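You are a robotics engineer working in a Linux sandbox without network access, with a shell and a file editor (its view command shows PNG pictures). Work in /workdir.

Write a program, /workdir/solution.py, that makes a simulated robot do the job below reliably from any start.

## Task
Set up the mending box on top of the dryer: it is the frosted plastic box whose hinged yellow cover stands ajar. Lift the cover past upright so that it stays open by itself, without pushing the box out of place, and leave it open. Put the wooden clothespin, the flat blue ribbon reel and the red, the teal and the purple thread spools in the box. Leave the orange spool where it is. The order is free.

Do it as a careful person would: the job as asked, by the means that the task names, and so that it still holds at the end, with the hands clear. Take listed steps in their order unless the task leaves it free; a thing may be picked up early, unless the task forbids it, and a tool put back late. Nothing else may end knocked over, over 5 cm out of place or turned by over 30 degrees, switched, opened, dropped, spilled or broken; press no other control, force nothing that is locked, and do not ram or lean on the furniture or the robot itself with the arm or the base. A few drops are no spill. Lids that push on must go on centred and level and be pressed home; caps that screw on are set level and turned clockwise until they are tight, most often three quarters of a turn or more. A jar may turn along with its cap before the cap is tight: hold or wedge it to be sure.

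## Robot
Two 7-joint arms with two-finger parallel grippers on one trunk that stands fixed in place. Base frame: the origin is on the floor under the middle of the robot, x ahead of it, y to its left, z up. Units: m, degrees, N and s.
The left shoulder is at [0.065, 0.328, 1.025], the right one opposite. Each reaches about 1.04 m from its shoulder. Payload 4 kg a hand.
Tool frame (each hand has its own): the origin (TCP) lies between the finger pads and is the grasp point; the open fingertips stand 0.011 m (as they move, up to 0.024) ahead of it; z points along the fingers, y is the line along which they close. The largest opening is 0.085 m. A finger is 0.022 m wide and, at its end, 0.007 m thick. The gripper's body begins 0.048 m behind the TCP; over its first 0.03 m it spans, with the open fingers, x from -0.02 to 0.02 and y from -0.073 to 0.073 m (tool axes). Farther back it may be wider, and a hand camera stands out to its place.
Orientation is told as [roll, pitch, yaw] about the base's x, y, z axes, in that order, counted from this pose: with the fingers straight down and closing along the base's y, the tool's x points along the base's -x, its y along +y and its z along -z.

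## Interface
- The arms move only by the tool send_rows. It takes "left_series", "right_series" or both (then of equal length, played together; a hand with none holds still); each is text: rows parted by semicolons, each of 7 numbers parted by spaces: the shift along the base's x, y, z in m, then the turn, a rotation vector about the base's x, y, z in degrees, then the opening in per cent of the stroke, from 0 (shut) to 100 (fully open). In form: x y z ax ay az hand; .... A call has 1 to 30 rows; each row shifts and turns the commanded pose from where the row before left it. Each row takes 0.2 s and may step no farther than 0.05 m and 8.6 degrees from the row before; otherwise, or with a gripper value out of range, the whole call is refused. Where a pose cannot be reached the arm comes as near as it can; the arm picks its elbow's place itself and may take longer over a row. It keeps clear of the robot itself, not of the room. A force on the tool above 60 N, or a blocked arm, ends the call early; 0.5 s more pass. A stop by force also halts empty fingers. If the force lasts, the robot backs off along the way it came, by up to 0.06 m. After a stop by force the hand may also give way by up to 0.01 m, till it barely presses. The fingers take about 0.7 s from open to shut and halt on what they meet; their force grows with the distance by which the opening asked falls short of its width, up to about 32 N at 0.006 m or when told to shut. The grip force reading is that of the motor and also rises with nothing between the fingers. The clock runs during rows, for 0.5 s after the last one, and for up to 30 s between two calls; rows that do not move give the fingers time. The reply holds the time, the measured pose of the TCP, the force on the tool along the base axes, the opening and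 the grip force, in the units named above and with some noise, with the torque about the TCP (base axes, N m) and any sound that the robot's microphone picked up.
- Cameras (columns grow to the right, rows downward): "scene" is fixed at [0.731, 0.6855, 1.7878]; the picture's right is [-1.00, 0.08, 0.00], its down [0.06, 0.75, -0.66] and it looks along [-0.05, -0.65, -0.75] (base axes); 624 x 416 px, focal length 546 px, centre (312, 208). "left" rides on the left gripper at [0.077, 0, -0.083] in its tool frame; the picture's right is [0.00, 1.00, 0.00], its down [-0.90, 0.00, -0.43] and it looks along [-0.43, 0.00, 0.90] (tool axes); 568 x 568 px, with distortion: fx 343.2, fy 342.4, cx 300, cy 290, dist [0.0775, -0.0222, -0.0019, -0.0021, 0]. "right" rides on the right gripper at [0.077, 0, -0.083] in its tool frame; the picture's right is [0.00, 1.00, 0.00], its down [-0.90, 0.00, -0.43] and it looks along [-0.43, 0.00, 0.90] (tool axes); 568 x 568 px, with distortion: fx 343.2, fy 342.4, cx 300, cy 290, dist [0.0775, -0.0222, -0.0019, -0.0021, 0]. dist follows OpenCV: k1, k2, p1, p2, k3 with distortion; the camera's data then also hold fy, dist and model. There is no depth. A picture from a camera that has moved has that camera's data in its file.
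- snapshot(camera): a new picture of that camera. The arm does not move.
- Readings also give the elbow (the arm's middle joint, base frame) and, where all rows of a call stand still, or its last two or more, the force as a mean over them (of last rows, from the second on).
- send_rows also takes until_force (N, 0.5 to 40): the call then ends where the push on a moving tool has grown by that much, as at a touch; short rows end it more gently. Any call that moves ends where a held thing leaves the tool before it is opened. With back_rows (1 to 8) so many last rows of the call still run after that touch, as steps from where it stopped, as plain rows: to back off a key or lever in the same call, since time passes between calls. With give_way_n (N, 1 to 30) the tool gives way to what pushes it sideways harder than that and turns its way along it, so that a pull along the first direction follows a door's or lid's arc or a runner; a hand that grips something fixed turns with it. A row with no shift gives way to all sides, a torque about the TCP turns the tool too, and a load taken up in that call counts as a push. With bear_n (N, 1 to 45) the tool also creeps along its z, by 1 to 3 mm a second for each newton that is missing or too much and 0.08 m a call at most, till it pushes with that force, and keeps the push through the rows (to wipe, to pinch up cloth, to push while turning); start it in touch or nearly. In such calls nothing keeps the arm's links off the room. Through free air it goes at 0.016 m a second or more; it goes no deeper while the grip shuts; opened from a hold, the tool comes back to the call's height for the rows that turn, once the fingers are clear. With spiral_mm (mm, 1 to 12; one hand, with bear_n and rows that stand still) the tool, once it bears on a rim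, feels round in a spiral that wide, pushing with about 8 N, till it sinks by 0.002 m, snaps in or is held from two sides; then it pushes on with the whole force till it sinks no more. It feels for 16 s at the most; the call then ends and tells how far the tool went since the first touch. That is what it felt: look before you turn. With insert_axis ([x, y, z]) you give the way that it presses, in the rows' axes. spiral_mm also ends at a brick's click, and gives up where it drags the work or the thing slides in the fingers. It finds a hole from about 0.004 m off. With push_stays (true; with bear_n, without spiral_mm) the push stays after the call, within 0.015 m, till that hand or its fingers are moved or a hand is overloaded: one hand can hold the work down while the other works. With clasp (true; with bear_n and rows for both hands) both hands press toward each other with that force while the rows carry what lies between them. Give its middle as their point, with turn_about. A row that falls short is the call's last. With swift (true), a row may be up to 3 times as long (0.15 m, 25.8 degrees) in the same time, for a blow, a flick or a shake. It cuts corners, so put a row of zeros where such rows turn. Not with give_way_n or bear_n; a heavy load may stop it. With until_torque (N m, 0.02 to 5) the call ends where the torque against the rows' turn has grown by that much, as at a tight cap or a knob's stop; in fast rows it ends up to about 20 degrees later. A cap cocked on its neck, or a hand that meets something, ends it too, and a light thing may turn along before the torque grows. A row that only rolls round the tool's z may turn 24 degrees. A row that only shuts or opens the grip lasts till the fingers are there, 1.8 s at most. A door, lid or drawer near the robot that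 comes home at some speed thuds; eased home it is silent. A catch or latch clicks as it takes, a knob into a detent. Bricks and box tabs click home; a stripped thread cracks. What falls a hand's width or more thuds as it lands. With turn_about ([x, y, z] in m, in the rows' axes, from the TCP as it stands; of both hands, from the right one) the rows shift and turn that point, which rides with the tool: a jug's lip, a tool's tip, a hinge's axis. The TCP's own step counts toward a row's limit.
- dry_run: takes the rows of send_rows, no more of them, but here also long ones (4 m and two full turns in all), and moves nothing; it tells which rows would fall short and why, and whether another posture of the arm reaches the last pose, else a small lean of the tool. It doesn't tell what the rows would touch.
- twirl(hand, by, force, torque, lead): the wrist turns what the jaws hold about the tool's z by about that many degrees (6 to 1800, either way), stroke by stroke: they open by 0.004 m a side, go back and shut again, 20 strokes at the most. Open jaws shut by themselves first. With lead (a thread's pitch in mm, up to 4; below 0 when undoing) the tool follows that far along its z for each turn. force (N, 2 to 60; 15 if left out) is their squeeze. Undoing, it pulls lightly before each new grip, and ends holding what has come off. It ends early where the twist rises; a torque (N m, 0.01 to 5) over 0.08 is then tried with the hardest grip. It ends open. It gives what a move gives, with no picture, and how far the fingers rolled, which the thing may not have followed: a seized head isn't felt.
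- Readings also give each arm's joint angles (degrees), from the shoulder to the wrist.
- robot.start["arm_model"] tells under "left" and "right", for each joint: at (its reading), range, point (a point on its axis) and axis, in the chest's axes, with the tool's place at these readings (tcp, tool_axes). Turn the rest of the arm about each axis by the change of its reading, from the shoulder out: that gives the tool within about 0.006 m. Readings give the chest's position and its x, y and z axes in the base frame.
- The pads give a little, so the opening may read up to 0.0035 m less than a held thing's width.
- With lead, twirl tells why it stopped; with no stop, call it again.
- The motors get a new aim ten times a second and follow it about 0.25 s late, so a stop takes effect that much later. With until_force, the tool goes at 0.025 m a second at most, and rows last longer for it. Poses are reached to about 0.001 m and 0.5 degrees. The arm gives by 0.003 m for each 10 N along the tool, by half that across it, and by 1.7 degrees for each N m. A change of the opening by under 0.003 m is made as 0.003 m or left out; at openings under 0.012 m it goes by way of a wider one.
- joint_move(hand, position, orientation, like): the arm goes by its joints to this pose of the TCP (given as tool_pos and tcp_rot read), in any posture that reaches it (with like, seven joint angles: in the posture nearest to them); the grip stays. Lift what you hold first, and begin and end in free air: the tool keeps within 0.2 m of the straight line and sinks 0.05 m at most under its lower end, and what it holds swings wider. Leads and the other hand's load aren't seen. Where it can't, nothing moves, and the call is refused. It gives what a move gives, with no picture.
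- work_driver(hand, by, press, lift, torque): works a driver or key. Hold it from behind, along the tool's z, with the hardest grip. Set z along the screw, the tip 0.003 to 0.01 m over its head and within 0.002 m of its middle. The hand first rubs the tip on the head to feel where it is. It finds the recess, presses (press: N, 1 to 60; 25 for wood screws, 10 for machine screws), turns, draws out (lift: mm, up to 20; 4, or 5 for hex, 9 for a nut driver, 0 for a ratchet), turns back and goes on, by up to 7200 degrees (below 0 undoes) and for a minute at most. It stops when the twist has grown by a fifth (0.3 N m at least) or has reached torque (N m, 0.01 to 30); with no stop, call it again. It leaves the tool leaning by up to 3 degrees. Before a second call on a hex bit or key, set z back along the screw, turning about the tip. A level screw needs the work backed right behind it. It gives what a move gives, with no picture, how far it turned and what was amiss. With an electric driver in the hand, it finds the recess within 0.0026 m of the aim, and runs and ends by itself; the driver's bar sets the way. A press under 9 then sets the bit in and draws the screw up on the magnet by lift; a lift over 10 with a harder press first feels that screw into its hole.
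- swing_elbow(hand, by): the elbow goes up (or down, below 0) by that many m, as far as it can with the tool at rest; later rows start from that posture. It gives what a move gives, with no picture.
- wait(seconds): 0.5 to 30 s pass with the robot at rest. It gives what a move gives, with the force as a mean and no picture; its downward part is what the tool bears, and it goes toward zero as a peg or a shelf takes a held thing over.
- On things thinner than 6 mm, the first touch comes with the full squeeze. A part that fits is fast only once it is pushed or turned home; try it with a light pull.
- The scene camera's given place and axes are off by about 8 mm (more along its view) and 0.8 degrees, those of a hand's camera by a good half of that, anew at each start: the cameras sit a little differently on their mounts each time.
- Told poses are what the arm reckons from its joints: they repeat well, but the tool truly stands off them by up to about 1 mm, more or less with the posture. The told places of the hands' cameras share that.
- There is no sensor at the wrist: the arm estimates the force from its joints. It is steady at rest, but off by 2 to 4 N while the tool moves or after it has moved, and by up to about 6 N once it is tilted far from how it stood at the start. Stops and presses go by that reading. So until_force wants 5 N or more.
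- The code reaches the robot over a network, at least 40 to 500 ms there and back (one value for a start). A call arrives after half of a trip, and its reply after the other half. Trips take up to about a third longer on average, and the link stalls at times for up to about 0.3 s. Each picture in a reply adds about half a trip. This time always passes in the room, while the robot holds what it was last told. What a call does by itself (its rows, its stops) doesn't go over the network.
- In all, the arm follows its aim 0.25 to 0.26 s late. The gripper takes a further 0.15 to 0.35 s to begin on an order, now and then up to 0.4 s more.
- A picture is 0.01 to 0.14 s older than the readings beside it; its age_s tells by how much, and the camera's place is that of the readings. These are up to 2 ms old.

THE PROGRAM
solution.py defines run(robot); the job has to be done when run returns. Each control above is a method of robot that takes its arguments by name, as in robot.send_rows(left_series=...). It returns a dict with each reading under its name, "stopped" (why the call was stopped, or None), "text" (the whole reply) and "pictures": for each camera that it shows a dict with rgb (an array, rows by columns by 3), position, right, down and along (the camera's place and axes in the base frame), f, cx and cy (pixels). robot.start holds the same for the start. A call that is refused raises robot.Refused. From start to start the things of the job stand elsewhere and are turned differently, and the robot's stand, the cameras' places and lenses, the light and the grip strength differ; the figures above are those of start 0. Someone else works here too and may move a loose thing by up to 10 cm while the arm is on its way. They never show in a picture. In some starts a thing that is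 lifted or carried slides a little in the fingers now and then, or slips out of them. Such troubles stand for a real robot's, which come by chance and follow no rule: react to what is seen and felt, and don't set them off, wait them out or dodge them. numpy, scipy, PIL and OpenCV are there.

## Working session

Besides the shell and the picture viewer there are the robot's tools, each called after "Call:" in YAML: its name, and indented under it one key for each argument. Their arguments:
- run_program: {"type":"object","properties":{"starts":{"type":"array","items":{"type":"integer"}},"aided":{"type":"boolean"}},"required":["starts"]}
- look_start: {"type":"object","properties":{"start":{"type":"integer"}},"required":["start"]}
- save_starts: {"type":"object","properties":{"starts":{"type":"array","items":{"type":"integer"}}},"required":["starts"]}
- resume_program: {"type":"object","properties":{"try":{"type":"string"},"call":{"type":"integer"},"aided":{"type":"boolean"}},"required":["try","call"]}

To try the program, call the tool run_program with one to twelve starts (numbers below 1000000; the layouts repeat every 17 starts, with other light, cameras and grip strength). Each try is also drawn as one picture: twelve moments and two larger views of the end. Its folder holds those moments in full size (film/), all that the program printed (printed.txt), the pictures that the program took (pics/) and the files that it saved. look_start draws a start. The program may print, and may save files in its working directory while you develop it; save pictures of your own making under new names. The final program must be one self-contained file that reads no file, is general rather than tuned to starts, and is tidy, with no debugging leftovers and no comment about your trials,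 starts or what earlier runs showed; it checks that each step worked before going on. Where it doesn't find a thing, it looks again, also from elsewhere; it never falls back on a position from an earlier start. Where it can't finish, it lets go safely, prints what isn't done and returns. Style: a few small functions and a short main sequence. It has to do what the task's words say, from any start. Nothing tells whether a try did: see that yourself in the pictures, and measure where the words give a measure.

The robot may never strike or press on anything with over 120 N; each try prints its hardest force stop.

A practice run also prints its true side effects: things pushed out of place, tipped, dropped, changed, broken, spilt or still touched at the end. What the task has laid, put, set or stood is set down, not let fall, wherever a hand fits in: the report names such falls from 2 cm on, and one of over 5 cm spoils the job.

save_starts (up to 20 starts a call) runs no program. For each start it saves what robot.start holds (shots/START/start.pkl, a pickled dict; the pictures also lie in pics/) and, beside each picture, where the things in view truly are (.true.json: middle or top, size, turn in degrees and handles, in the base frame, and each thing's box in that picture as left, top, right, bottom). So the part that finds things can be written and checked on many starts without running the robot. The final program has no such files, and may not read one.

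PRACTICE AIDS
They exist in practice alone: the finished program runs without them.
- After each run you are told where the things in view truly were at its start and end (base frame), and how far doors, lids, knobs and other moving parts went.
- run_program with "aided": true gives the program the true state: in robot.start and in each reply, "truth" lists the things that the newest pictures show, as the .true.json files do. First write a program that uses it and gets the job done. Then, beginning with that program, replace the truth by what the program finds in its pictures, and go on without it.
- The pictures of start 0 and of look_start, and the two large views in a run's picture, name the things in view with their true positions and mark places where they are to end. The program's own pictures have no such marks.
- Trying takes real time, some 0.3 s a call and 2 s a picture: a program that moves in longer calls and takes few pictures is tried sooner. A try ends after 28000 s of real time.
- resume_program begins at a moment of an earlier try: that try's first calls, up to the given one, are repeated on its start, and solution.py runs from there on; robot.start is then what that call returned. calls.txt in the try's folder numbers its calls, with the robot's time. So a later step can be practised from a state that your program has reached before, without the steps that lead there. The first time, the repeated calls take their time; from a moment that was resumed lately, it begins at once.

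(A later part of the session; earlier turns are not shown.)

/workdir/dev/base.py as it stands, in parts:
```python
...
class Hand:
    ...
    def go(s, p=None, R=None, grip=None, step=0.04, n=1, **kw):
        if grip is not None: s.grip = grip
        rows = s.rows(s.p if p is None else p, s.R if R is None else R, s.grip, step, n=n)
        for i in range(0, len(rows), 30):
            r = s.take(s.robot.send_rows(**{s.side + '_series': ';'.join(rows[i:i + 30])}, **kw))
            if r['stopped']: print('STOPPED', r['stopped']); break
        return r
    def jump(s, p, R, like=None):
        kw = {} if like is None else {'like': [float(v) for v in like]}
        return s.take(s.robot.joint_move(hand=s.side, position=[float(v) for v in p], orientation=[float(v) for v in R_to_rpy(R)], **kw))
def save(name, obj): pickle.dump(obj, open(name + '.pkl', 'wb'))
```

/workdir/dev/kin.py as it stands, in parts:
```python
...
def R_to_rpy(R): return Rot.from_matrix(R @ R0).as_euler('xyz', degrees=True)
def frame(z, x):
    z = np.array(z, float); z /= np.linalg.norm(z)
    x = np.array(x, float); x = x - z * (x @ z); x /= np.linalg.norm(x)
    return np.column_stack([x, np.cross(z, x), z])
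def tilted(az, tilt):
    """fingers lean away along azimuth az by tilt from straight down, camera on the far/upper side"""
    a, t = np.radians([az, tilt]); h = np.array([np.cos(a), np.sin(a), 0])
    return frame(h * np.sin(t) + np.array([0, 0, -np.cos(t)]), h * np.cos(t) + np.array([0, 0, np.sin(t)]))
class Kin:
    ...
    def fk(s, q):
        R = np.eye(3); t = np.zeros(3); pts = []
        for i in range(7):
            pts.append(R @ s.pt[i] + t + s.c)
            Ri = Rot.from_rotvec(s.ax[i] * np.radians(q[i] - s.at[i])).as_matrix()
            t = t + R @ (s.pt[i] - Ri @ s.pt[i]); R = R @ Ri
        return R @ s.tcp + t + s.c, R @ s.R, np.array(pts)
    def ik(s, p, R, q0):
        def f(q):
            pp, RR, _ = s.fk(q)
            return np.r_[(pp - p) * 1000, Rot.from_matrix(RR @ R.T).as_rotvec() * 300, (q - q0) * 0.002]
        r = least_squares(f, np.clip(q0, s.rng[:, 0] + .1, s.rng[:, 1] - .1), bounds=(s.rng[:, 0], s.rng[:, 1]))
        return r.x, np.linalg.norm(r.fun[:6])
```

```bash
cd /workdir && cat > dev/t.py <<'EOF'
import sys; sys.path.insert(0,'/workdir/dev')
from kin import *
import pickle
np.set_printoptions(precision=3, suppress=True)
d=pickle.load(open('/workdir/shots/0/start.pkl','rb'))
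kl,kr=Kin(d,'left'),Kin(d,'right')
q=kl.at
for p,R in [([0.75,0.2,1.3],tilted(0,90)),([0.85,0.12,1.02],tilted(-15,30)),([0.75,0.12,1.25],tilted(-15,40))]:
    for q7 in (-50,133):
        q0=kl.at.copy(); q0[6]=q7
        q,e=kl.ik(np.array(p),R,q0); print(q,e,kl.fk(q)[2][3])
c,s=np.cos(np.radians(25.5)),np.sin(np.radians(25.5))
for Rr in (frame([0,c,s],[0,0,1]), frame([s,c,0],[1,0,0]),frame([-s,c,0],[-1,0,0])):
  for q7 in (-50,133):
    q0=kr.at.copy(); q0[6]=q7
    q,e=kr.ik(np.array([0.65,-0.05,1.28]),Rr,q0); print(q,e,kr.fk(q)[2][3])
EOF
python3 dev/t.py
```

```text
[148.106 -54.903  77.563  99.941 141.977  73.453 -85.554] 0.00018963107372378595 [0.355 0.501 1.272]
[146.979 -33.194 103.008 100.06  -44.435 -53.265  70.512] 0.00028472732954226807 [0.256 0.442 1.38 ]
[175.    -67.258  93.667  39.743  83.124  75.234 -21.15 ] 12.968573632189846 [0.445 0.351 1.193]
[175.    -67.259  93.666  39.743  83.125  75.235 -21.15 ] 12.96857364907904 [0.445 0.351 1.193]
[173.985 -46.16   93.139  38.898  73.543  84.156 -22.17 ] 0.000310131178241373 [0.359 0.349 1.321]
[174.569 -42.407 106.324  38.865  60.916  79.592 -19.946] 0.00020415221845607255 [0.339 0.343 1.34 ]
[ 162.151 -103.128   37.087   71.743   38.101   49.684   55.661] 0.00018287904507262572 [ 0.453 -0.449  0.933]
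[148.998 -83.729  79.814  72.45  -27.185  47.024  98.075] 6.52602354937737e-05 [ 0.423 -0.536  1.077]
[136.839 -64.979  75.654  92.035  24.932  15.396 -52.089] 0.0001328961731247454 [ 0.343 -0.582  1.208]
[134.757 -55.679  86.869  92.105 150.373 -16.292 175.   ] 0.0002389655157407153 [ 0.31  -0.566  1.267]
[  -1.642   56.564   -2.527   35.371  -89.75   110.108 -175.   ] 52.66472892365641 [ 0.411 -0.345  1.257]
[175.    -70.596 107.807   7.335 -27.368 108.982 161.532] 23.472222037058117 [ 0.455 -0.351  1.17 ]
```

```bash
cd /workdir && cat > dev/t.py <<'EOF'
import sys; sys.path.insert(0,'/workdir/dev')
from kin import *
import pickle
np.set_printoptions(precision=3, suppress=True)
d=pickle.load(open('/workdir/shots/0/start.pkl','rb'))
kl,kr=Kin(d,'left'),Kin(d,'right')
for k,sg in ((kl,1),(kr,-1)):
  for p,R in [([0.65,0.33*sg,1.25],tilted(0,40)),([0.85,0.12*sg,1.02],tilted(-15*sg,30))]:
    for q7 in (-90,90):
        q0=np.array([0,30,0,80,0,50,q7])
        q,e=k.ik(np.array(p),R,q0); print(q,e,k.fk(q)[2][3])
        if e<1:
            print('   path',[k.fk(k.at+(q-k.at)*t)[0] for t in (.2,.4,.6,.8)])
EOF
python3 dev/t.py
```

```text
[ -9.775  11.628 -12.82   69.602   4.375  59.09   -2.745] 0.0001371126059877336 [0.141 0.35  1.437]
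   path [array([0.382, 0.325, 1.212]), array([0.409, 0.295, 1.269]), array([0.469, 0.267, 1.289]), array([0.558, 0.271, 1.276])]
[ 8.72  10.885 11.766 70.293 -4.101 59.09   2.863] 0.00013646475742456733 [0.141 0.323 1.438]
   path [array([0.383, 0.32 , 1.197]), array([0.414, 0.294, 1.249]), array([0.472, 0.273, 1.275]), array([0.557, 0.278, 1.273])]
[ 12.212  56.761 -11.465  28.176  11.049  65.56   -2.871] 0.00032467500662738085 [0.404 0.261 1.257]
   path [array([0.404, 0.274, 1.257]), array([0.46 , 0.166, 1.314]), array([0.57 , 0.068, 1.273]), array([0.713, 0.043, 1.158])]
[ 17.147  56.081  10.5    28.809 -10.342  65.547   3.182] 0.0003136406331754712 [0.396 0.232 1.259]
   path [array([0.399, 0.274, 1.243]), array([0.458, 0.175, 1.298]), array([0.57 , 0.085, 1.268]), array([0.714, 0.058, 1.162])]
[ -9.76   11.602 -12.804  69.598   4.378  59.099  -2.754] 0.00013708808400532158 [ 0.141 -0.35   1.437]
   path [array([ 0.401, -0.322,  1.199]), array([ 0.44 , -0.3  ,  1.247]), array([ 0.5  , -0.282,  1.266]), array([ 0.574, -0.287,  1.261])]
[ 8.725 10.863 11.762 70.284 -4.083 59.098  2.844] 0.000136518767306084 [ 0.141 -0.323  1.438]
   path [array([ 0.402, -0.32 ,  1.188]), array([ 0.443, -0.3  ,  1.233]), array([ 0.5  , -0.287,  1.257]), array([ 0.572, -0.292,  1.261])]
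[ 12.219  56.738 -11.463  28.168  11.062  65.571  -2.88 ] 0.00032479241842132766 [ 0.404 -0.261  1.257]
   path [array([ 0.429, -0.271,  1.24 ]), array([ 0.502, -0.172,  1.283]), array([ 0.609, -0.086,  1.239]), array([ 0.732, -0.061,  1.135])]
[ 17.153  56.062  10.494  28.794 -10.319  65.557   3.167] 0.0003137190378885662 [ 0.396 -0.232  1.259]
   path [array([ 0.426, -0.272,  1.23 ]), array([ 0.5  , -0.182,  1.273]), array([ 0.608, -0.103,  1.239]), array([ 0.734, -0.076,  1.142])]
```

```bash
cd /workdir && cat > dev/e1.py <<'EOF'
def run(robot):
    L, Rh = Hand(robot, 'left'), Hand(robot, 'right')
    shots = []
    def show(h, n): print(n, h.r['time_s'], h.p, R_to_rpy(h.R).round(1), h.q, h.r[h.side+'_elbow'], h.r['stopped'])
    r = L.jump([0.65, 0.33, 1.25], tilted(0, 40), like=[0, 11, 0, 70, 0, 59, 0]); show(L, 'L')
    r = Rh.jump([0.65, -0.33, 1.25], tilted(0, 40), like=[0, 11, 0, 70, 0, 59, 0]); show(Rh, 'R')
    shots.append(robot.snapshot(camera='left')); shots.append(robot.snapshot(camera='right')); shots.append(robot.snapshot(camera='scene'))
    L.go([0.78, 0.2, 1.33], tilted(0, 90)); show(L, 'L')
    c, s = np.cos(np.radians(25.5)), np.sin(np.radians(25.5))
    Rh.go([0.68, -0.03, 1.37], frame([0.0, c, s], [0, 0, 1])); show(Rh, 'R')
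    R1 = L.R.copy()
    for roll, g in [(0, 100), (45, 100), (90, 100), (90, 80), (90, 35), (90, 10), (0, 35), (-45, 35), (-90, 35)]:
        r = L.go(R=Rot.from_rotvec([np.radians(roll), 0, 0]).as_matrix() @ R1, grip=g, n=6); show(L, (roll, g)); print(r['left_opening'])
        s = robot.snapshot(camera='right'); shots.append(s)
    print(s['text'])
    save('shots', shots)
EOF
cat dev/kin.py dev/base.py dev/e1.py > solution.py
```

```text
(no output)
```

Call:
run_program:
  starts: [0]

```text
start 0: the program ran to its end; ended at 53 s after 25 calls; force stops 0; side effects: none; picture: runs/003_start0/film.png
truly, at the start (base frame, m): freezer box lid middle [0.856, 0.12, 1.105], turned to 28.8 degrees (shut 0.0, open 125.0); clothespin middle [0.802, -0.182, 0.983], turned 136.0 degrees; freezer box middle [0.85, 0.12, 1.025], turned -90.0 degrees; ribbon reel middle [0.73, 0.052, 0.99], turned 158.0 degrees; thread spool middle [0.819, 0.317, 1.002], turned 148.0 degrees; thread spool middle [0.9, -0.206, 1.002], turned -45.0 degrees; thread spool middle [0.686, 0.13, 1.002], turned -52.0 degrees; dryer chime key middle [0.553, -0.196, 0.873], slid to -0.0 (shut 0.0, open 0.002); dryer power key middle [0.553, 0.174, 0.851], slid to -0.0 (shut 0.0, open 0.002); dryer low heat key middle [0.553, -0.139, 0.873], slid to -0.0 (shut 0.0, open 0.002); washer chime key middle [0.553, 0.54, 0.873], slid to -0.0 (shut 0.0, open 0.002); dryer program dial middle [0.546, 0.091, 0.902], turned to 0.0 degrees (shut 0.0, open 315.0); dryer more dry key middle [0.553, -0.082, 0.873], slid to -0.0 (shut 0.0, open 0.002); washer soak key middle [0.553, 0.597, 0.873], slid to -0.0 (shut 0.0, open 0.002); washer hot key middle [0.553, 0.654, 0.873], slid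 to -0.0 (shut 0.0, open 0.002)
truly, at the end (base frame, m): freezer box lid middle [0.856, 0.12, 1.105], turned to 28.8 degrees (shut 0.0, open 125.0); clothespin middle [0.802, -0.182, 0.983], turned 136.0 degrees; freezer box middle [0.85, 0.12, 1.025], turned -90.0 degrees; ribbon reel middle [0.73, 0.052, 0.99], turned 158.0 degrees; thread spool middle [0.819, 0.317, 1.002], turned 148.0 degrees; thread spool middle [0.9, -0.206, 1.002], turned -45.0 degrees; thread spool middle [0.686, 0.13, 1.002], turned -52.0 degrees; thread spool middle [1.01, 0.3, 1.002], turned 0.0 degrees; clothespin jaw middle [0.8, -0.184, 0.991], turned to -0.0 degrees (shut 0.0, open 16.0)
truly, parts that move: freezer box lid turns from 0 (shut) to 125 (open) degrees: 28.8 at the start, 28.8 to 28.8 on the way, 28.8 at the end; dryer chime key slides from 0 (shut) to 2 (open) mm: -0 at the start, -0 to -0 on the way, -0 at the end; dryer power key slides from 0 (shut) to 2 (open) mm: -0 at the start, -0 to -0 on the way, -0 at the end; dryer low heat key slides from 0 (shut) to 2 (open) mm: -0 at the start, -0 to -0 on the way, -0 at the end; washer chime key slides from 0 (shut) to 2 (open) mm: -0 at the start, -0 to -0 on the way, -0 at the end; dryer program dial turns from 0 (shut) to 315 (open) degrees: 0 at the start, 0 to 0 on the way, 0 at the end; dryer more dry key slides from 0 (shut) to 2 (open) mm: -0 at the start, -0 to -0 on the way, -0 at the end; washer soak key slides from 0 (shut) to 2 (open) mm: -0 at the start, -0 to -0 on the way, -0 at the end
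L 7.6 [0.6505 0.3304 1.2498] [ -0.4  39.9 179.7] [ 2.2 11.1  3.  69.8 -0.9 59.2  0.9] [0.141, 0.332, 1.4381] None
R 16.1 [ 0.6499 -0.3303  1.2495] [   0.3   40.1 -179.8] [ 1.5 10.9  2.  70.2 -0.5 58.8  0.6] [0.1399, -0.333, 1.4381] None
L 21.1 [0.7788 0.1997 1.3318] [  75.2   89.6 -105.1] [ 63.4  30.   72.9  91.   25.4 -15.5 -53.7] [0.165, 0.142, 1.386] None
R 25.1 [ 0.6799 -0.0298  1.3692] [179.9  64.6  90.1] [-15.4  55.8 -48.   53.2 -80.6  73.7 105.2] [0.3909, -0.4291, 1.265] None
(0, 100) 27.3 [0.7795 0.1997 1.3304] [  75.6   89.7 -104.7] [ 63.3  30.2  72.9  91.   25.2 -15.6 -53.6] [0.1661, 0.141, 1.3861] None
0.0851
(45, 100) 30.3 [0.7795 0.1996 1.3305] [-89.9  45.3  89.7] [ 66.2  36.7  84.3  91.   42.4 -20.6 -33.4] [0.1741, 0.1, 1.359] None
0.0851
(90, 100) 33.1 [0.7794 0.1997 1.3303] [-90.    0.4  90.3] [ 66.8  46.8  97.7  91.   52.4 -29.2 -10.6] [0.1938, 0.049, 1.3079] None
0.0851
(90, 80) 35.9 [0.7795 0.2001 1.3309] [-89.6   0.4  89.9] [ 66.7  46.1  97.3  90.7  53.5 -29.4 -10.8] [0.1931, 0.0528, 1.3119] None
0.0684
(90, 35) 39.3 [0.7795 0.2    1.3307] [-89.6   0.4  89.9] [ 66.7  46.1  97.3  90.7  53.5 -29.4 -10.8] [0.1931, 0.0528, 1.3119] None
0.0304
(90, 10) 42.8 [0.7795 0.1999 1.3307] [-89.6   0.4  90.4] [ 66.9  46.1  97.2  90.6  53.8 -28.5 -11.2] [0.1921, 0.0519, 1.3119] None
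0.0088
(0, 35) 46.8 [0.7797 0.1993 1.3304] [ 95.8  89.3 -84.2] [ 63.7  30.8  73.8  91.   25.  -15.7 -54.6] [0.1669, 0.1372, 1.383] None
0.0295
(-45, 35) 49.7 [0.7798 0.1997 1.3306] [ 90.1  44.8 -90.5] [ 58.4  25.6  61.8  91.    5.3 -14.4 -72.7] [0.1649, 0.1759, 1.4019] None
0.0295
(-90, 35) 52.5 [0.7795 0.1997 1.3306] [ 90.4  -0.4 -89.9] [ 54.1  23.2  53.2  91.  -13.  -15.  -96.2] [0.1661, 0.1968, 1.4099] None
0.0295
taken
```

```bash
cd /workdir && ls runs/003_start0 runs/003_start0/pics | tr '\n' ' ' && python3 -c "
import pickle, numpy as np
from PIL import Image
sh=pickle.load(open('runs/003_start0/shots.pkl','rb'))
print(sh[0].keys())
W=Image.new('RGB',(568*3,568*2))
for i,k in enumerate([3,5,6,7,9,11]):
    im=sh[k]['pictures']['right']['rgb']
    im=(255*(im/255.)**0.6).astype('uint8')
    W.paste(Image.fromarray(im),((i%3)*568,(i//3)*568))
W.save('dev/z.png')
W=Image.new('RGB',(568*2,568))
W.paste(Image.fromarray(sh[0]['pictures']['left']['rgb']),(0,0));W.paste(Image.fromarray(sh[1]['pictures']['right']['rgb']),(568,0)); W.save('dev/z2.png')
"
```

```text
runs/003_start0: calls.txt film film.png pics printed.txt shots.pkl solution.py  runs/003_start0/pics: 000_left.json 000_left.png 000_right.json 000_right.png 000_scene.json 000_scene.png 005_left.json 005_left.png 006_right.json 006_right.png 007_scene.json 007_scene.png 012_right.json 012_right.png 015_right.json 015_right.png 017_right.json 017_right.png 020_right.json 020_right.png 022_right.json 022_right.png 025_right.json 025_right.png 027_right.json 027_right.png 030_right.json 030_right.png 032_right.json 032_right.png dict_keys(['stopped', 'text', 'taken', 'pictures'])
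```

View /workdir/dev/z.png

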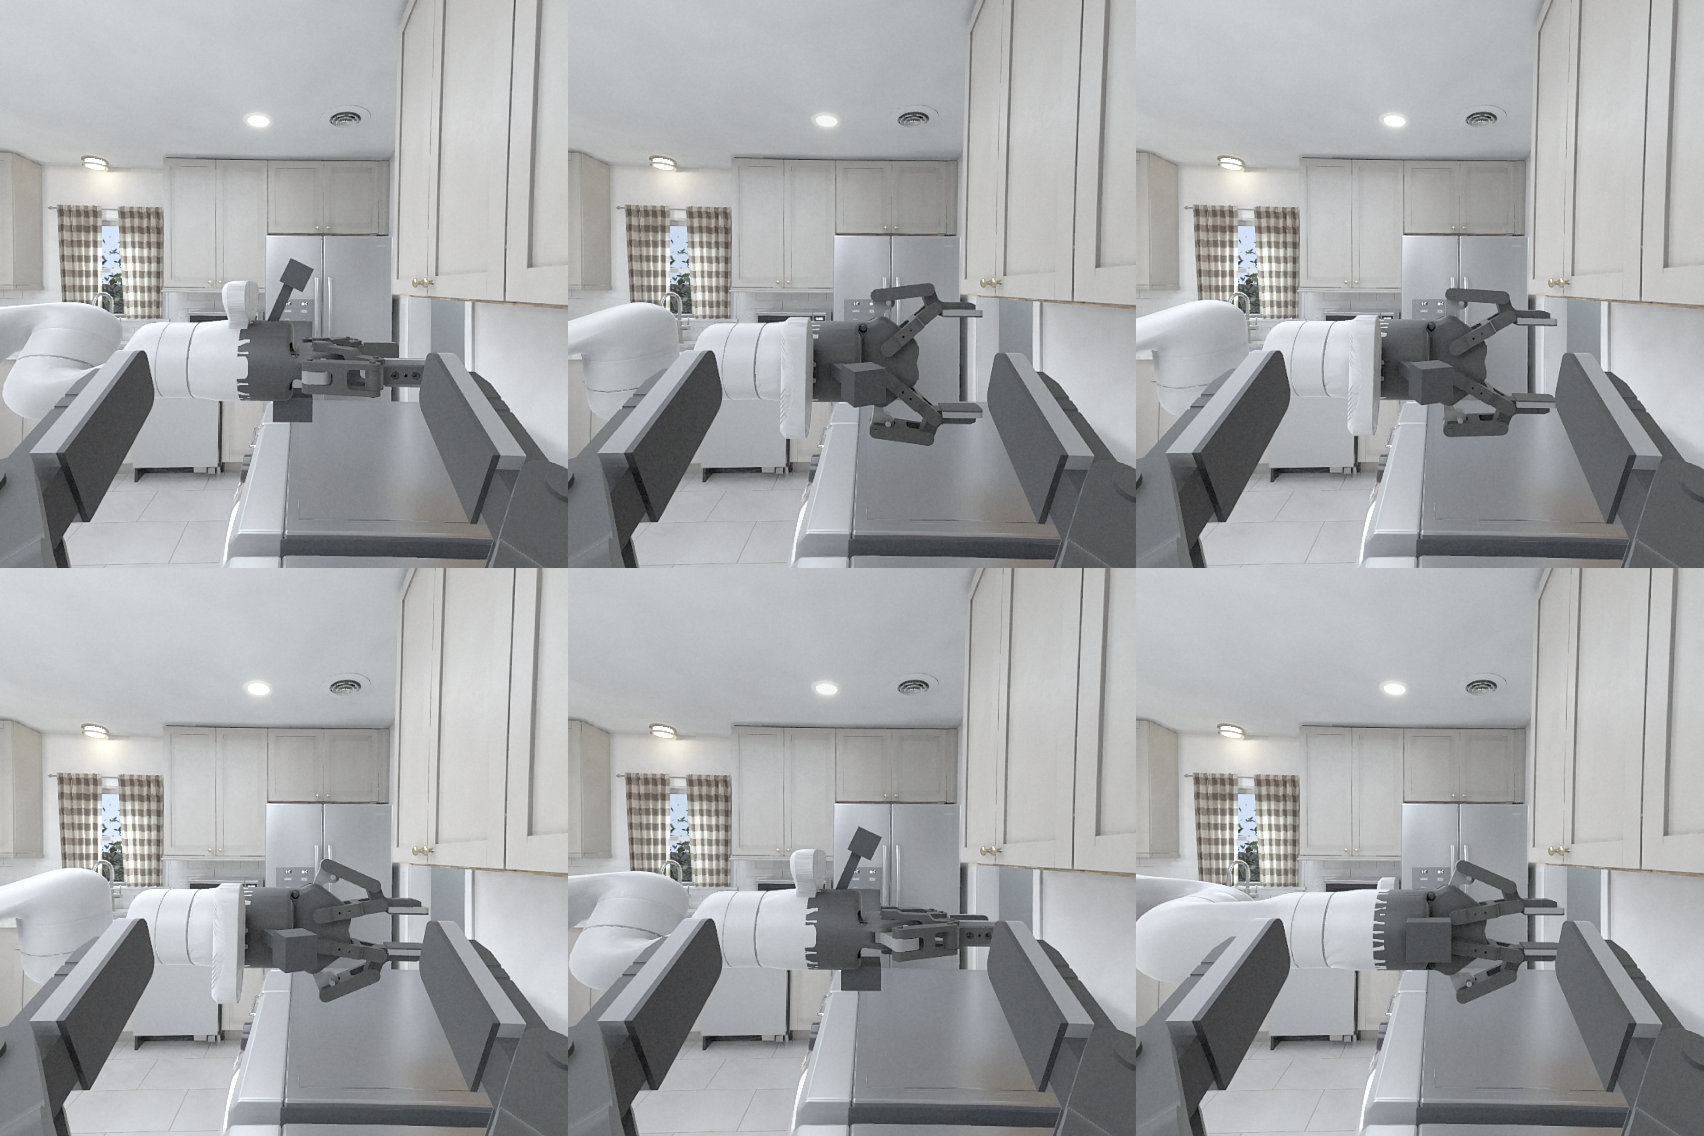

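View /workdir/dev/z2.png

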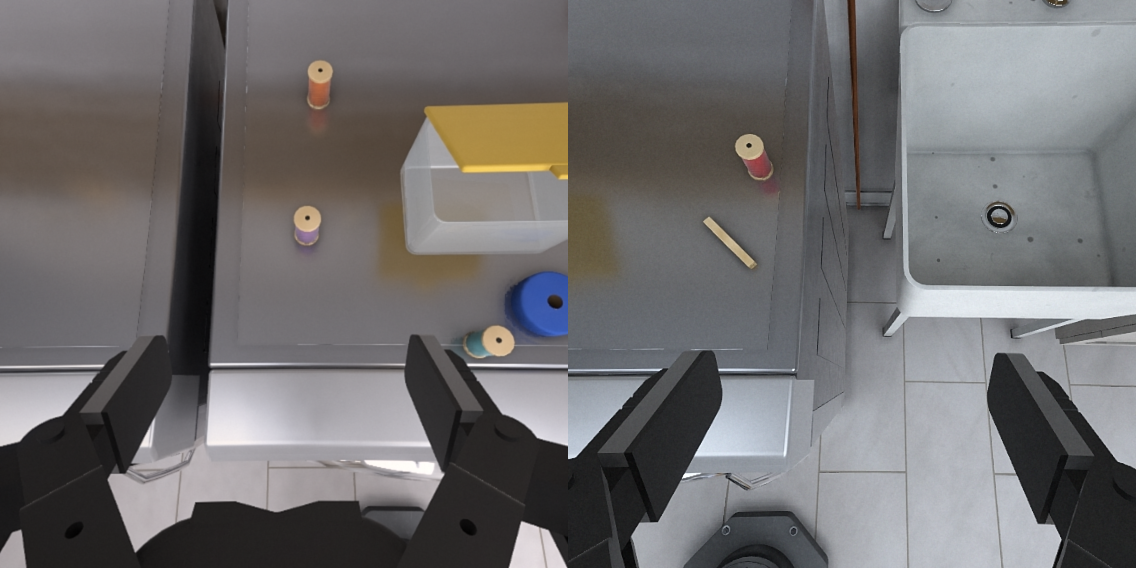

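```bash
cd /workdir && cat > dev/cam.py <<'EOF'
import cv2
def project(c, P):
    M = np.array([c['right'], c['down'], c['along']]); Q = (np.asarray(P, float) - c['position']) @ M.T
    x, y = Q[..., 0] / Q[..., 2], Q[..., 1] / Q[..., 2]
    k1, k2, p1, p2, k3 = c.get('dist', np.zeros(5)); r2 = x * x + y * y; g = 1 + r2 * (k1 + r2 * (k2 + r2 * k3))
    xd = x * g + 2 * p1 * x * y + p2 * (r2 + 2 * x * x); yd = y * g + p1 * (r2 + 2 * y * y) + 2 * p2 * x * y
    return np.stack([c['f'] * xd + c['cx'], c.get('fy', c['f']) * yd + c['cy']], -1)
EOF
cat > dev/t.py <<'EOF'
import sys; sys.path.insert(0,'/workdir/dev')
from kin import *
exec(open('/workdir/dev/cam.py').read())
import pickle
sh=pickle.load(open('/workdir/runs/003_start0/shots.pkl','rb'))
p=np.array([0.7795,0.1997,1.3305]); R1=tilted(0,90)
out=[]
S=3200
for k,roll,plane,off in [(3,0,'xz',0),(9,0,'xz',0),(5,90,'yz',0.0135),(6,90,'yz',0.0135),(7,90,'yz',0.0135),(11,-90,'yz',-0.0135)]:
    R=Rot.from_rotvec([np.radians(roll),0,0]).as_matrix()@R1
    c=sh[k]['pictures']['right']
    zz,aa=np.meshgrid(np.arange(-0.2,0.04,1/S),np.arange(0.11 if plane=='xz' else 0.085,-0.07 if plane=='xz' else -0.085,-1/S))
    if plane=='xz': P=np.stack([aa,0*aa+off,zz],-1)
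    else: P=np.stack([0*aa+off,aa,zz],-1)
    uv=project(c,P@R.T+p).astype('float32')
    im=cv2.remap((255*(c['rgb']/255.)**0.6).astype('uint8'),uv[...,0],uv[...,1],cv2.INTER_CUBIC)
    for z in np.arange(-0.2,0.04,0.02):
        x=int((z+0.2)*S); im[::3,x]=(255,0,0); cv2.putText(im,f'{z*1000:.0f}',(x+2,12),0,.4,(255,0,0))
    for a in np.arange(-0.08,0.11,0.02):
        y=int((aa[0,0]-a)*S)
        if 0<=y<im.shape[0]: im[y,::3]=(255,0,0); cv2.putText(im,f'{a*1000:.0f}',(0,y-2),0,.4,(255,0,0))
    out.append(im)
W=np.vstack([np.hstack(out[i:i+2]) for i in (0,2,4)])
cv2.imwrite('/workdir/dev/z.png',W[...,::-1])
EOF
python3 dev/t.py
```

```text
(no output)
```

View /workdir/dev/z.png

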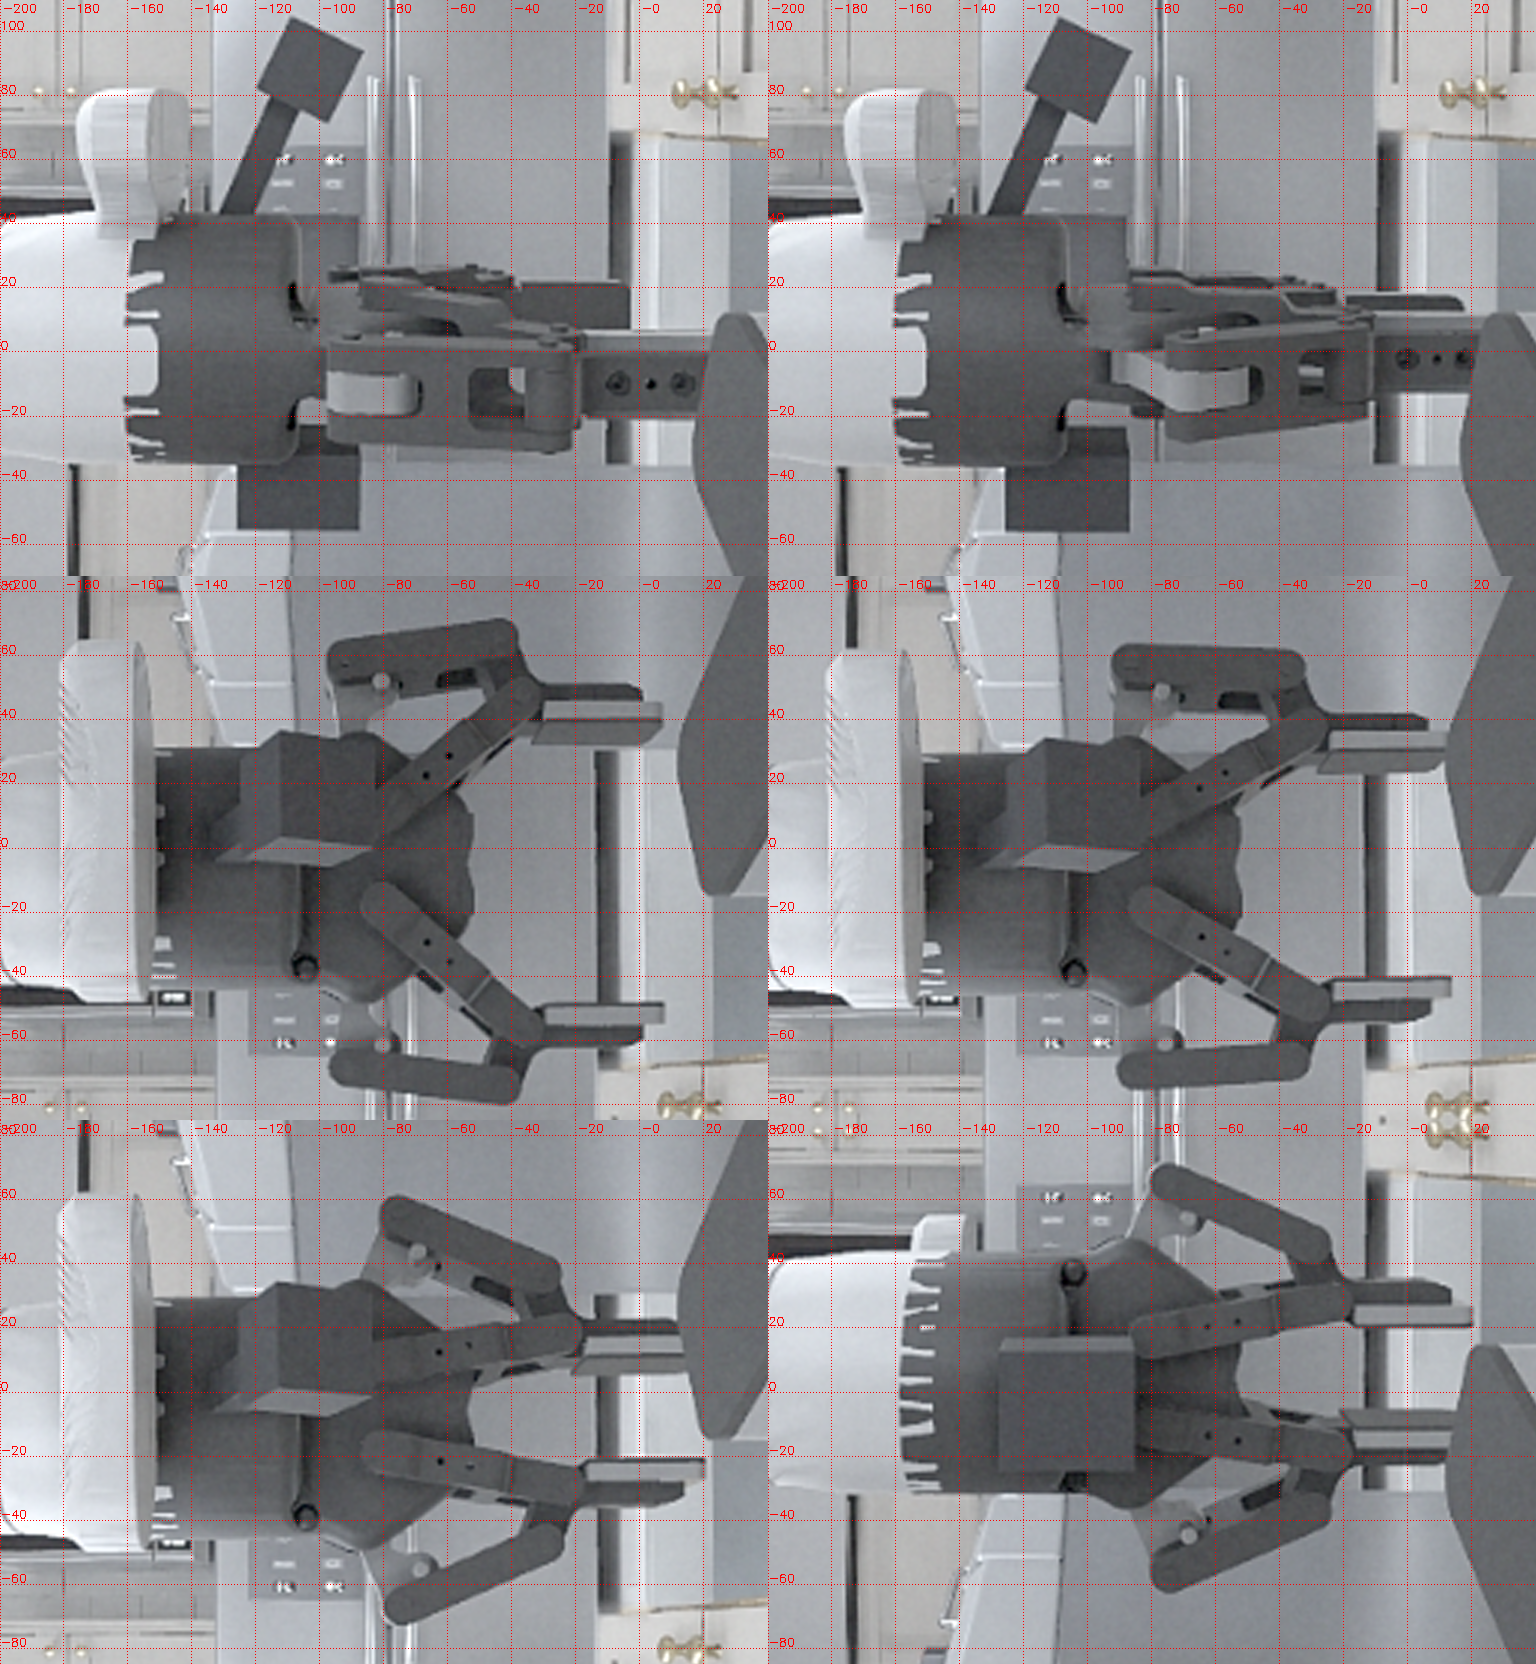

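```bash
cd /workdir
cat > dev/e2.py <<'EOF'
def run(robot):
    L, Rh = Hand(robot, 'left'), Hand(robot, 'right')
    shots = []
    def show(h, n): print(n, h.r['time_s'], h.p, h.q, h.r[h.side+'_wrist_force'], h.r['stopped'])
    def snap(h):
        s = robot.snapshot(camera=h.side); s['reading'] = {k: v for k, v in h.r.items() if k != 'pictures'}; shots.append(s); return s
    L.jump([0.65, 0.33, 1.25], tilted(0, 40), like=[0, 11, 0, 70, 0, 59, 0])
    for p, R in [([0.72, 0.12, 1.22], tilted(-5, 45)), ([0.8, 0.12, 1.22], tilted(-10, 45)), ([0.76, 0.27, 1.15], tilted(-45, 55)), ([0.68, 0.12, 1.12], tilted(0, 75))]:
        L.go(p, R); show(L, 'view'); snap(L)
    L.go(grip=0, n=6); snap(L)
    piv = np.array([0.912, 0.12, 1.074]); R = tilted(-8, 72)
    def at(a, r=0.10): return piv + r * np.array([-np.cos(np.radians(a)), 0, np.sin(np.radians(a))]) - R[:, 2] * 0.024 - R[:, 0] * 0.011
    L.go(at(22) - R[:, 2] * 0.06, R); L.go(at(22), R, step=0.015)
    for a in (35, 50, 65, 80, 88, 94, 100, 106):
        L.go(at(a), R, step=0.006); show(L, a)
        s = snap(L); print([t['now'] for t in s['truth'] if 'lid' in t['name']], [t['centre'] for t in s['truth'] if t['name'] == 'freezer box'], L.r['text'].split('\n')[-1][:60])
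    L.go(L.p - R[:, 2] * 0.1, grip=100)
    for p, R in [([0.78, 0.12, 1.22], tilted(-10, 42)), ([0.83, 0.12, 1.16], tilted(-12, 42)), ([0.76, 0.27, 1.15], tilted(-45, 55))]:
        L.go(p, R); show(L, 'view'); snap(L)
    shots.append(robot.snapshot(camera='scene'))
    save('shots', shots)
EOF
cat dev/kin.py dev/base.py dev/e2.py > solution.py
```

```text
(no output)
```

Call:
run_program:
  starts: [0]
  aided: true

```text
start 0: the program ran to its end; ended at 57 s after 37 calls; force stops 0; side effects: none; picture: runs/004_start0/film.png
truly, at the start (base frame, m): freezer box lid middle [0.856, 0.12, 1.105], turned to 28.8 degrees (shut 0.0, open 125.0); clothespin middle [0.802, -0.182, 0.983], turned 136.0 degrees; freezer box middle [0.85, 0.12, 1.025], turned -90.0 degrees; ribbon reel middle [0.73, 0.052, 0.99], turned 158.0 degrees; thread spool middle [0.819, 0.317, 1.002], turned 148.0 degrees; thread spool middle [0.9, -0.206, 1.002], turned -45.0 degrees; thread spool middle [0.686, 0.13, 1.002], turned -52.0 degrees; dryer chime key middle [0.553, -0.196, 0.873], slid to -0.0 (shut 0.0, open 0.002); dryer power key middle [0.553, 0.174, 0.851], slid to -0.0 (shut 0.0, open 0.002); dryer low heat key middle [0.553, -0.139, 0.873], slid to -0.0 (shut 0.0, open 0.002); washer chime key middle [0.553, 0.54, 0.873], slid to -0.0 (shut 0.0, open 0.002); dryer program dial middle [0.546, 0.091, 0.902], turned to 0.0 degrees (shut 0.0, open 315.0); dryer more dry key middle [0.553, -0.082, 0.873], slid to -0.0 (shut 0.0, open 0.002); washer soak key middle [0.553, 0.597, 0.873], slid to -0.0 (shut 0.0, open 0.002); washer hot key middle [0.553, 0.654, 0.873], slid to -0.0 (shut 0.0, open 0.002)
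truly, at the end (base frame, m): freezer box lid middle [0.938, 0.12, 1.137], turned to 100.3 degrees (shut 0.0, open 125.0); clothespin middle [0.802, -0.182, 0.983], turned 136.0 degrees; freezer box middle [0.865, 0.123, 1.025], turned -92.0 degrees; ribbon reel middle [0.73, 0.052, 0.99], turned 158.0 degrees; thread spool middle [0.819, 0.317, 1.002], turned 148.0 degrees; thread spool middle [0.9, -0.206, 1.002], turned -45.0 degrees; thread spool middle [0.686, 0.13, 1.002], turned -52.0 degrees; thread spool middle [1.01, 0.3, 1.002], turned 0.0 degrees; dryer chime key middle [0.553, -0.196, 0.873], slid to -0.0 (shut 0.0, open 0.002); dryer low heat key middle [0.553, -0.139, 0.873], slid to -0.0 (shut 0.0, open 0.002); dryer program dial middle [0.546, 0.091, 0.902], turned to 0.0 degrees (shut 0.0, open 315.0); dryer more dry key middle [0.553, -0.082, 0.873], slid to -0.0 (shut 0.0, open 0.002)
truly, parts that move: freezer box lid turns from 0 (shut) to 125 (open) degrees: 28.8 at the start, 28.8 to 100.3 on the way, 100.3 at the end; dryer chime key slides from 0 (shut) to 2 (open) mm: -0 at the start, -0 to -0 on the way, -0 at the end; dryer power key slides from 0 (shut) to 2 (open) mm: -0 at the start, -0 to -0 on the way, -0 at the end; dryer low heat key slides from 0 (shut) to 2 (open) mm: -0 at the start, -0 to -0 on the way, -0 at the end; washer chime key slides from 0 (shut) to 2 (open) mm: -0 at the start, -0 to -0 on the way, -0 at the end; dryer program dial turns from 0 (shut) to 315 (open) degrees: 0 at the start, 0 to 0 on the way, 0 at the end; dryer more dry key slides from 0 (shut) to 2 (open) mm: -0 at the start, -0 to -0 on the way, -0 at the end; washer soak key slides from 0 (shut) to 2 (open) mm: -0 at the start, -0 to -0 on the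 way, -0 at the end
view 9.8 [0.7198 0.1198 1.2201] [ 23.   23.5  -0.5  61.5  16.7  52.5 -23.9] [0.2, -0.1, 0.8] None
view 12.0 [0.8001 0.1201 1.2208] [ 16.   36.2  -5.   39.9  10.2  59.7 -10.1] [0.1, 0.6, 0.5] None
view 15.1 [0.7593 0.2696 1.1496] [-41.7  46.3 -66.2  66.5   6.5  44.8  44.3] [0.7, -1.0, 0.9] None
view 18.7 [0.6809 0.1221 1.12  ] [ 29.2  21.9  -4.7 111.7 -55.3 -41.5  39.4] [1.5, 0.3, 3.1] None
35 28.5 [0.8046 0.124  1.1292] [ 19.5  30.5  -0.8  90.7 -42.9 -17.6  38.1] [0.7, -1.3, -0.7] None
[38.0] [[0.851, 0.12, 1.025]] chest axes: [[1.0, 0.0, 0.0], [0.0, 1.0, 0.0], [0.0, 0.0, 1.
50 31.1 [0.8213 0.1229 1.1475] [ 22.6  31.1   5.   85.8 -48.3 -12.3  41.9] [-0.2, 0.1, 1.3] None
[51.1] [[0.853, 0.12, 1.025]] chest axes: [[1.0, 0.0, 0.0], [0.0, 1.0, 0.0], [0.0, 0.0, 1.
65 33.8 [0.8436 0.1232 1.1617] [ 25.2  33.   11.5  80.  -52.5  -6.2  44.2] [0.5, -0.6, -1.7] None
[61.5] [[0.862, 0.122, 1.025]] chest axes: [[1.0, 0.0, 0.0], [0.0, 1.0, 0.0], [0.0, 0.0, 1.
80 36.4 [0.8688 0.1243 1.1696] [ 30.4  36.6  23.2  73.7 -56.9   0.9  42.9] [0.8, -0.7, 0.5] None
[74.8] [[0.864, 0.123, 1.025]] chest axes: [[1.0, 0.0, 0.0], [0.0, 1.0, 0.0], [0.0, 0.0, 1.
88 38.6 [0.8829 0.1235 1.1709] [ 29.9  38.4  24.5  70.4 -57.    3.2  42.2] [-0.2, 0.4, 0.4] None
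[82.3] [[0.864, 0.123, 1.025]] chest axes: [[1.0, 0.0, 0.0], [0.0, 1.0, 0.0], [0.0, 0.0, 1.
94 40.7 [0.8924 0.1234 1.1701] [ 30.1  40.   26.3  68.1 -57.1   4.8  41. ] [0.9, -0.3, 1.5] None
[87.5] [[0.864, 0.123, 1.025]] chest axes: [[1.0, 0.0, 0.0], [0.0, 1.0, 0.0], [0.0, 0.0, 1.
100 42.8 [0.9033 0.1239 1.1696] [ 31.4  42.1  30.4  65.3 -57.3   7.   38.3] [0.1, -0.1, 0.7] None
[93.7] [[0.865, 0.123, 1.025]] chest axes: [[1.0, 0.0, 0.0], [0.0, 1.0, 0.0], [0.0, 0.0, 1.
106 44.8 [0.9142 0.1245 1.1664] [ 31.   43.9  31.6  62.8 -57.3   8.4  36.9] [0.3, -0.7, 0.0] None
[100.3] [[0.865, 0.123, 1.025]] chest axes: [[1.0, 0.0, 0.0], [0.0, 1.0, 0.0], [0.0, 0.0, 1.
view 50.0 [0.7802 0.1193 1.2191] [ 36.9  39.4  53.9  40.7 -37.9  68.6   6.9] [1.3, -0.3, 2.0] None
view 52.0 [0.8304 0.1196 1.1606] [ 31.7  45.3  49.1  40.  -41.5  62.4  11.9] [1.0, -0.7, 1.3] None
view 55.1 [0.7593 0.2703 1.1499] [-17.7  32.5  -8.6  67.7 -49.4  55.5  76.7] [0.5, -0.8, -0.2] None
```

```bash
cd /workdir && python3 -c "
import pickle, numpy as np
from PIL import Image
sh=pickle.load(open('runs/004_start0/shots.pkl','rb'))
W=Image.new('RGB',(568*3,568*2))
for i,k in enumerate([0,2,3,4,13,14]):
    W.paste(Image.fromarray(sh[k]['pictures']['left']['rgb']),((i%3)*568,(i//3)*568))
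W.save('dev/z.png')
"
```

```text
(no output)
```

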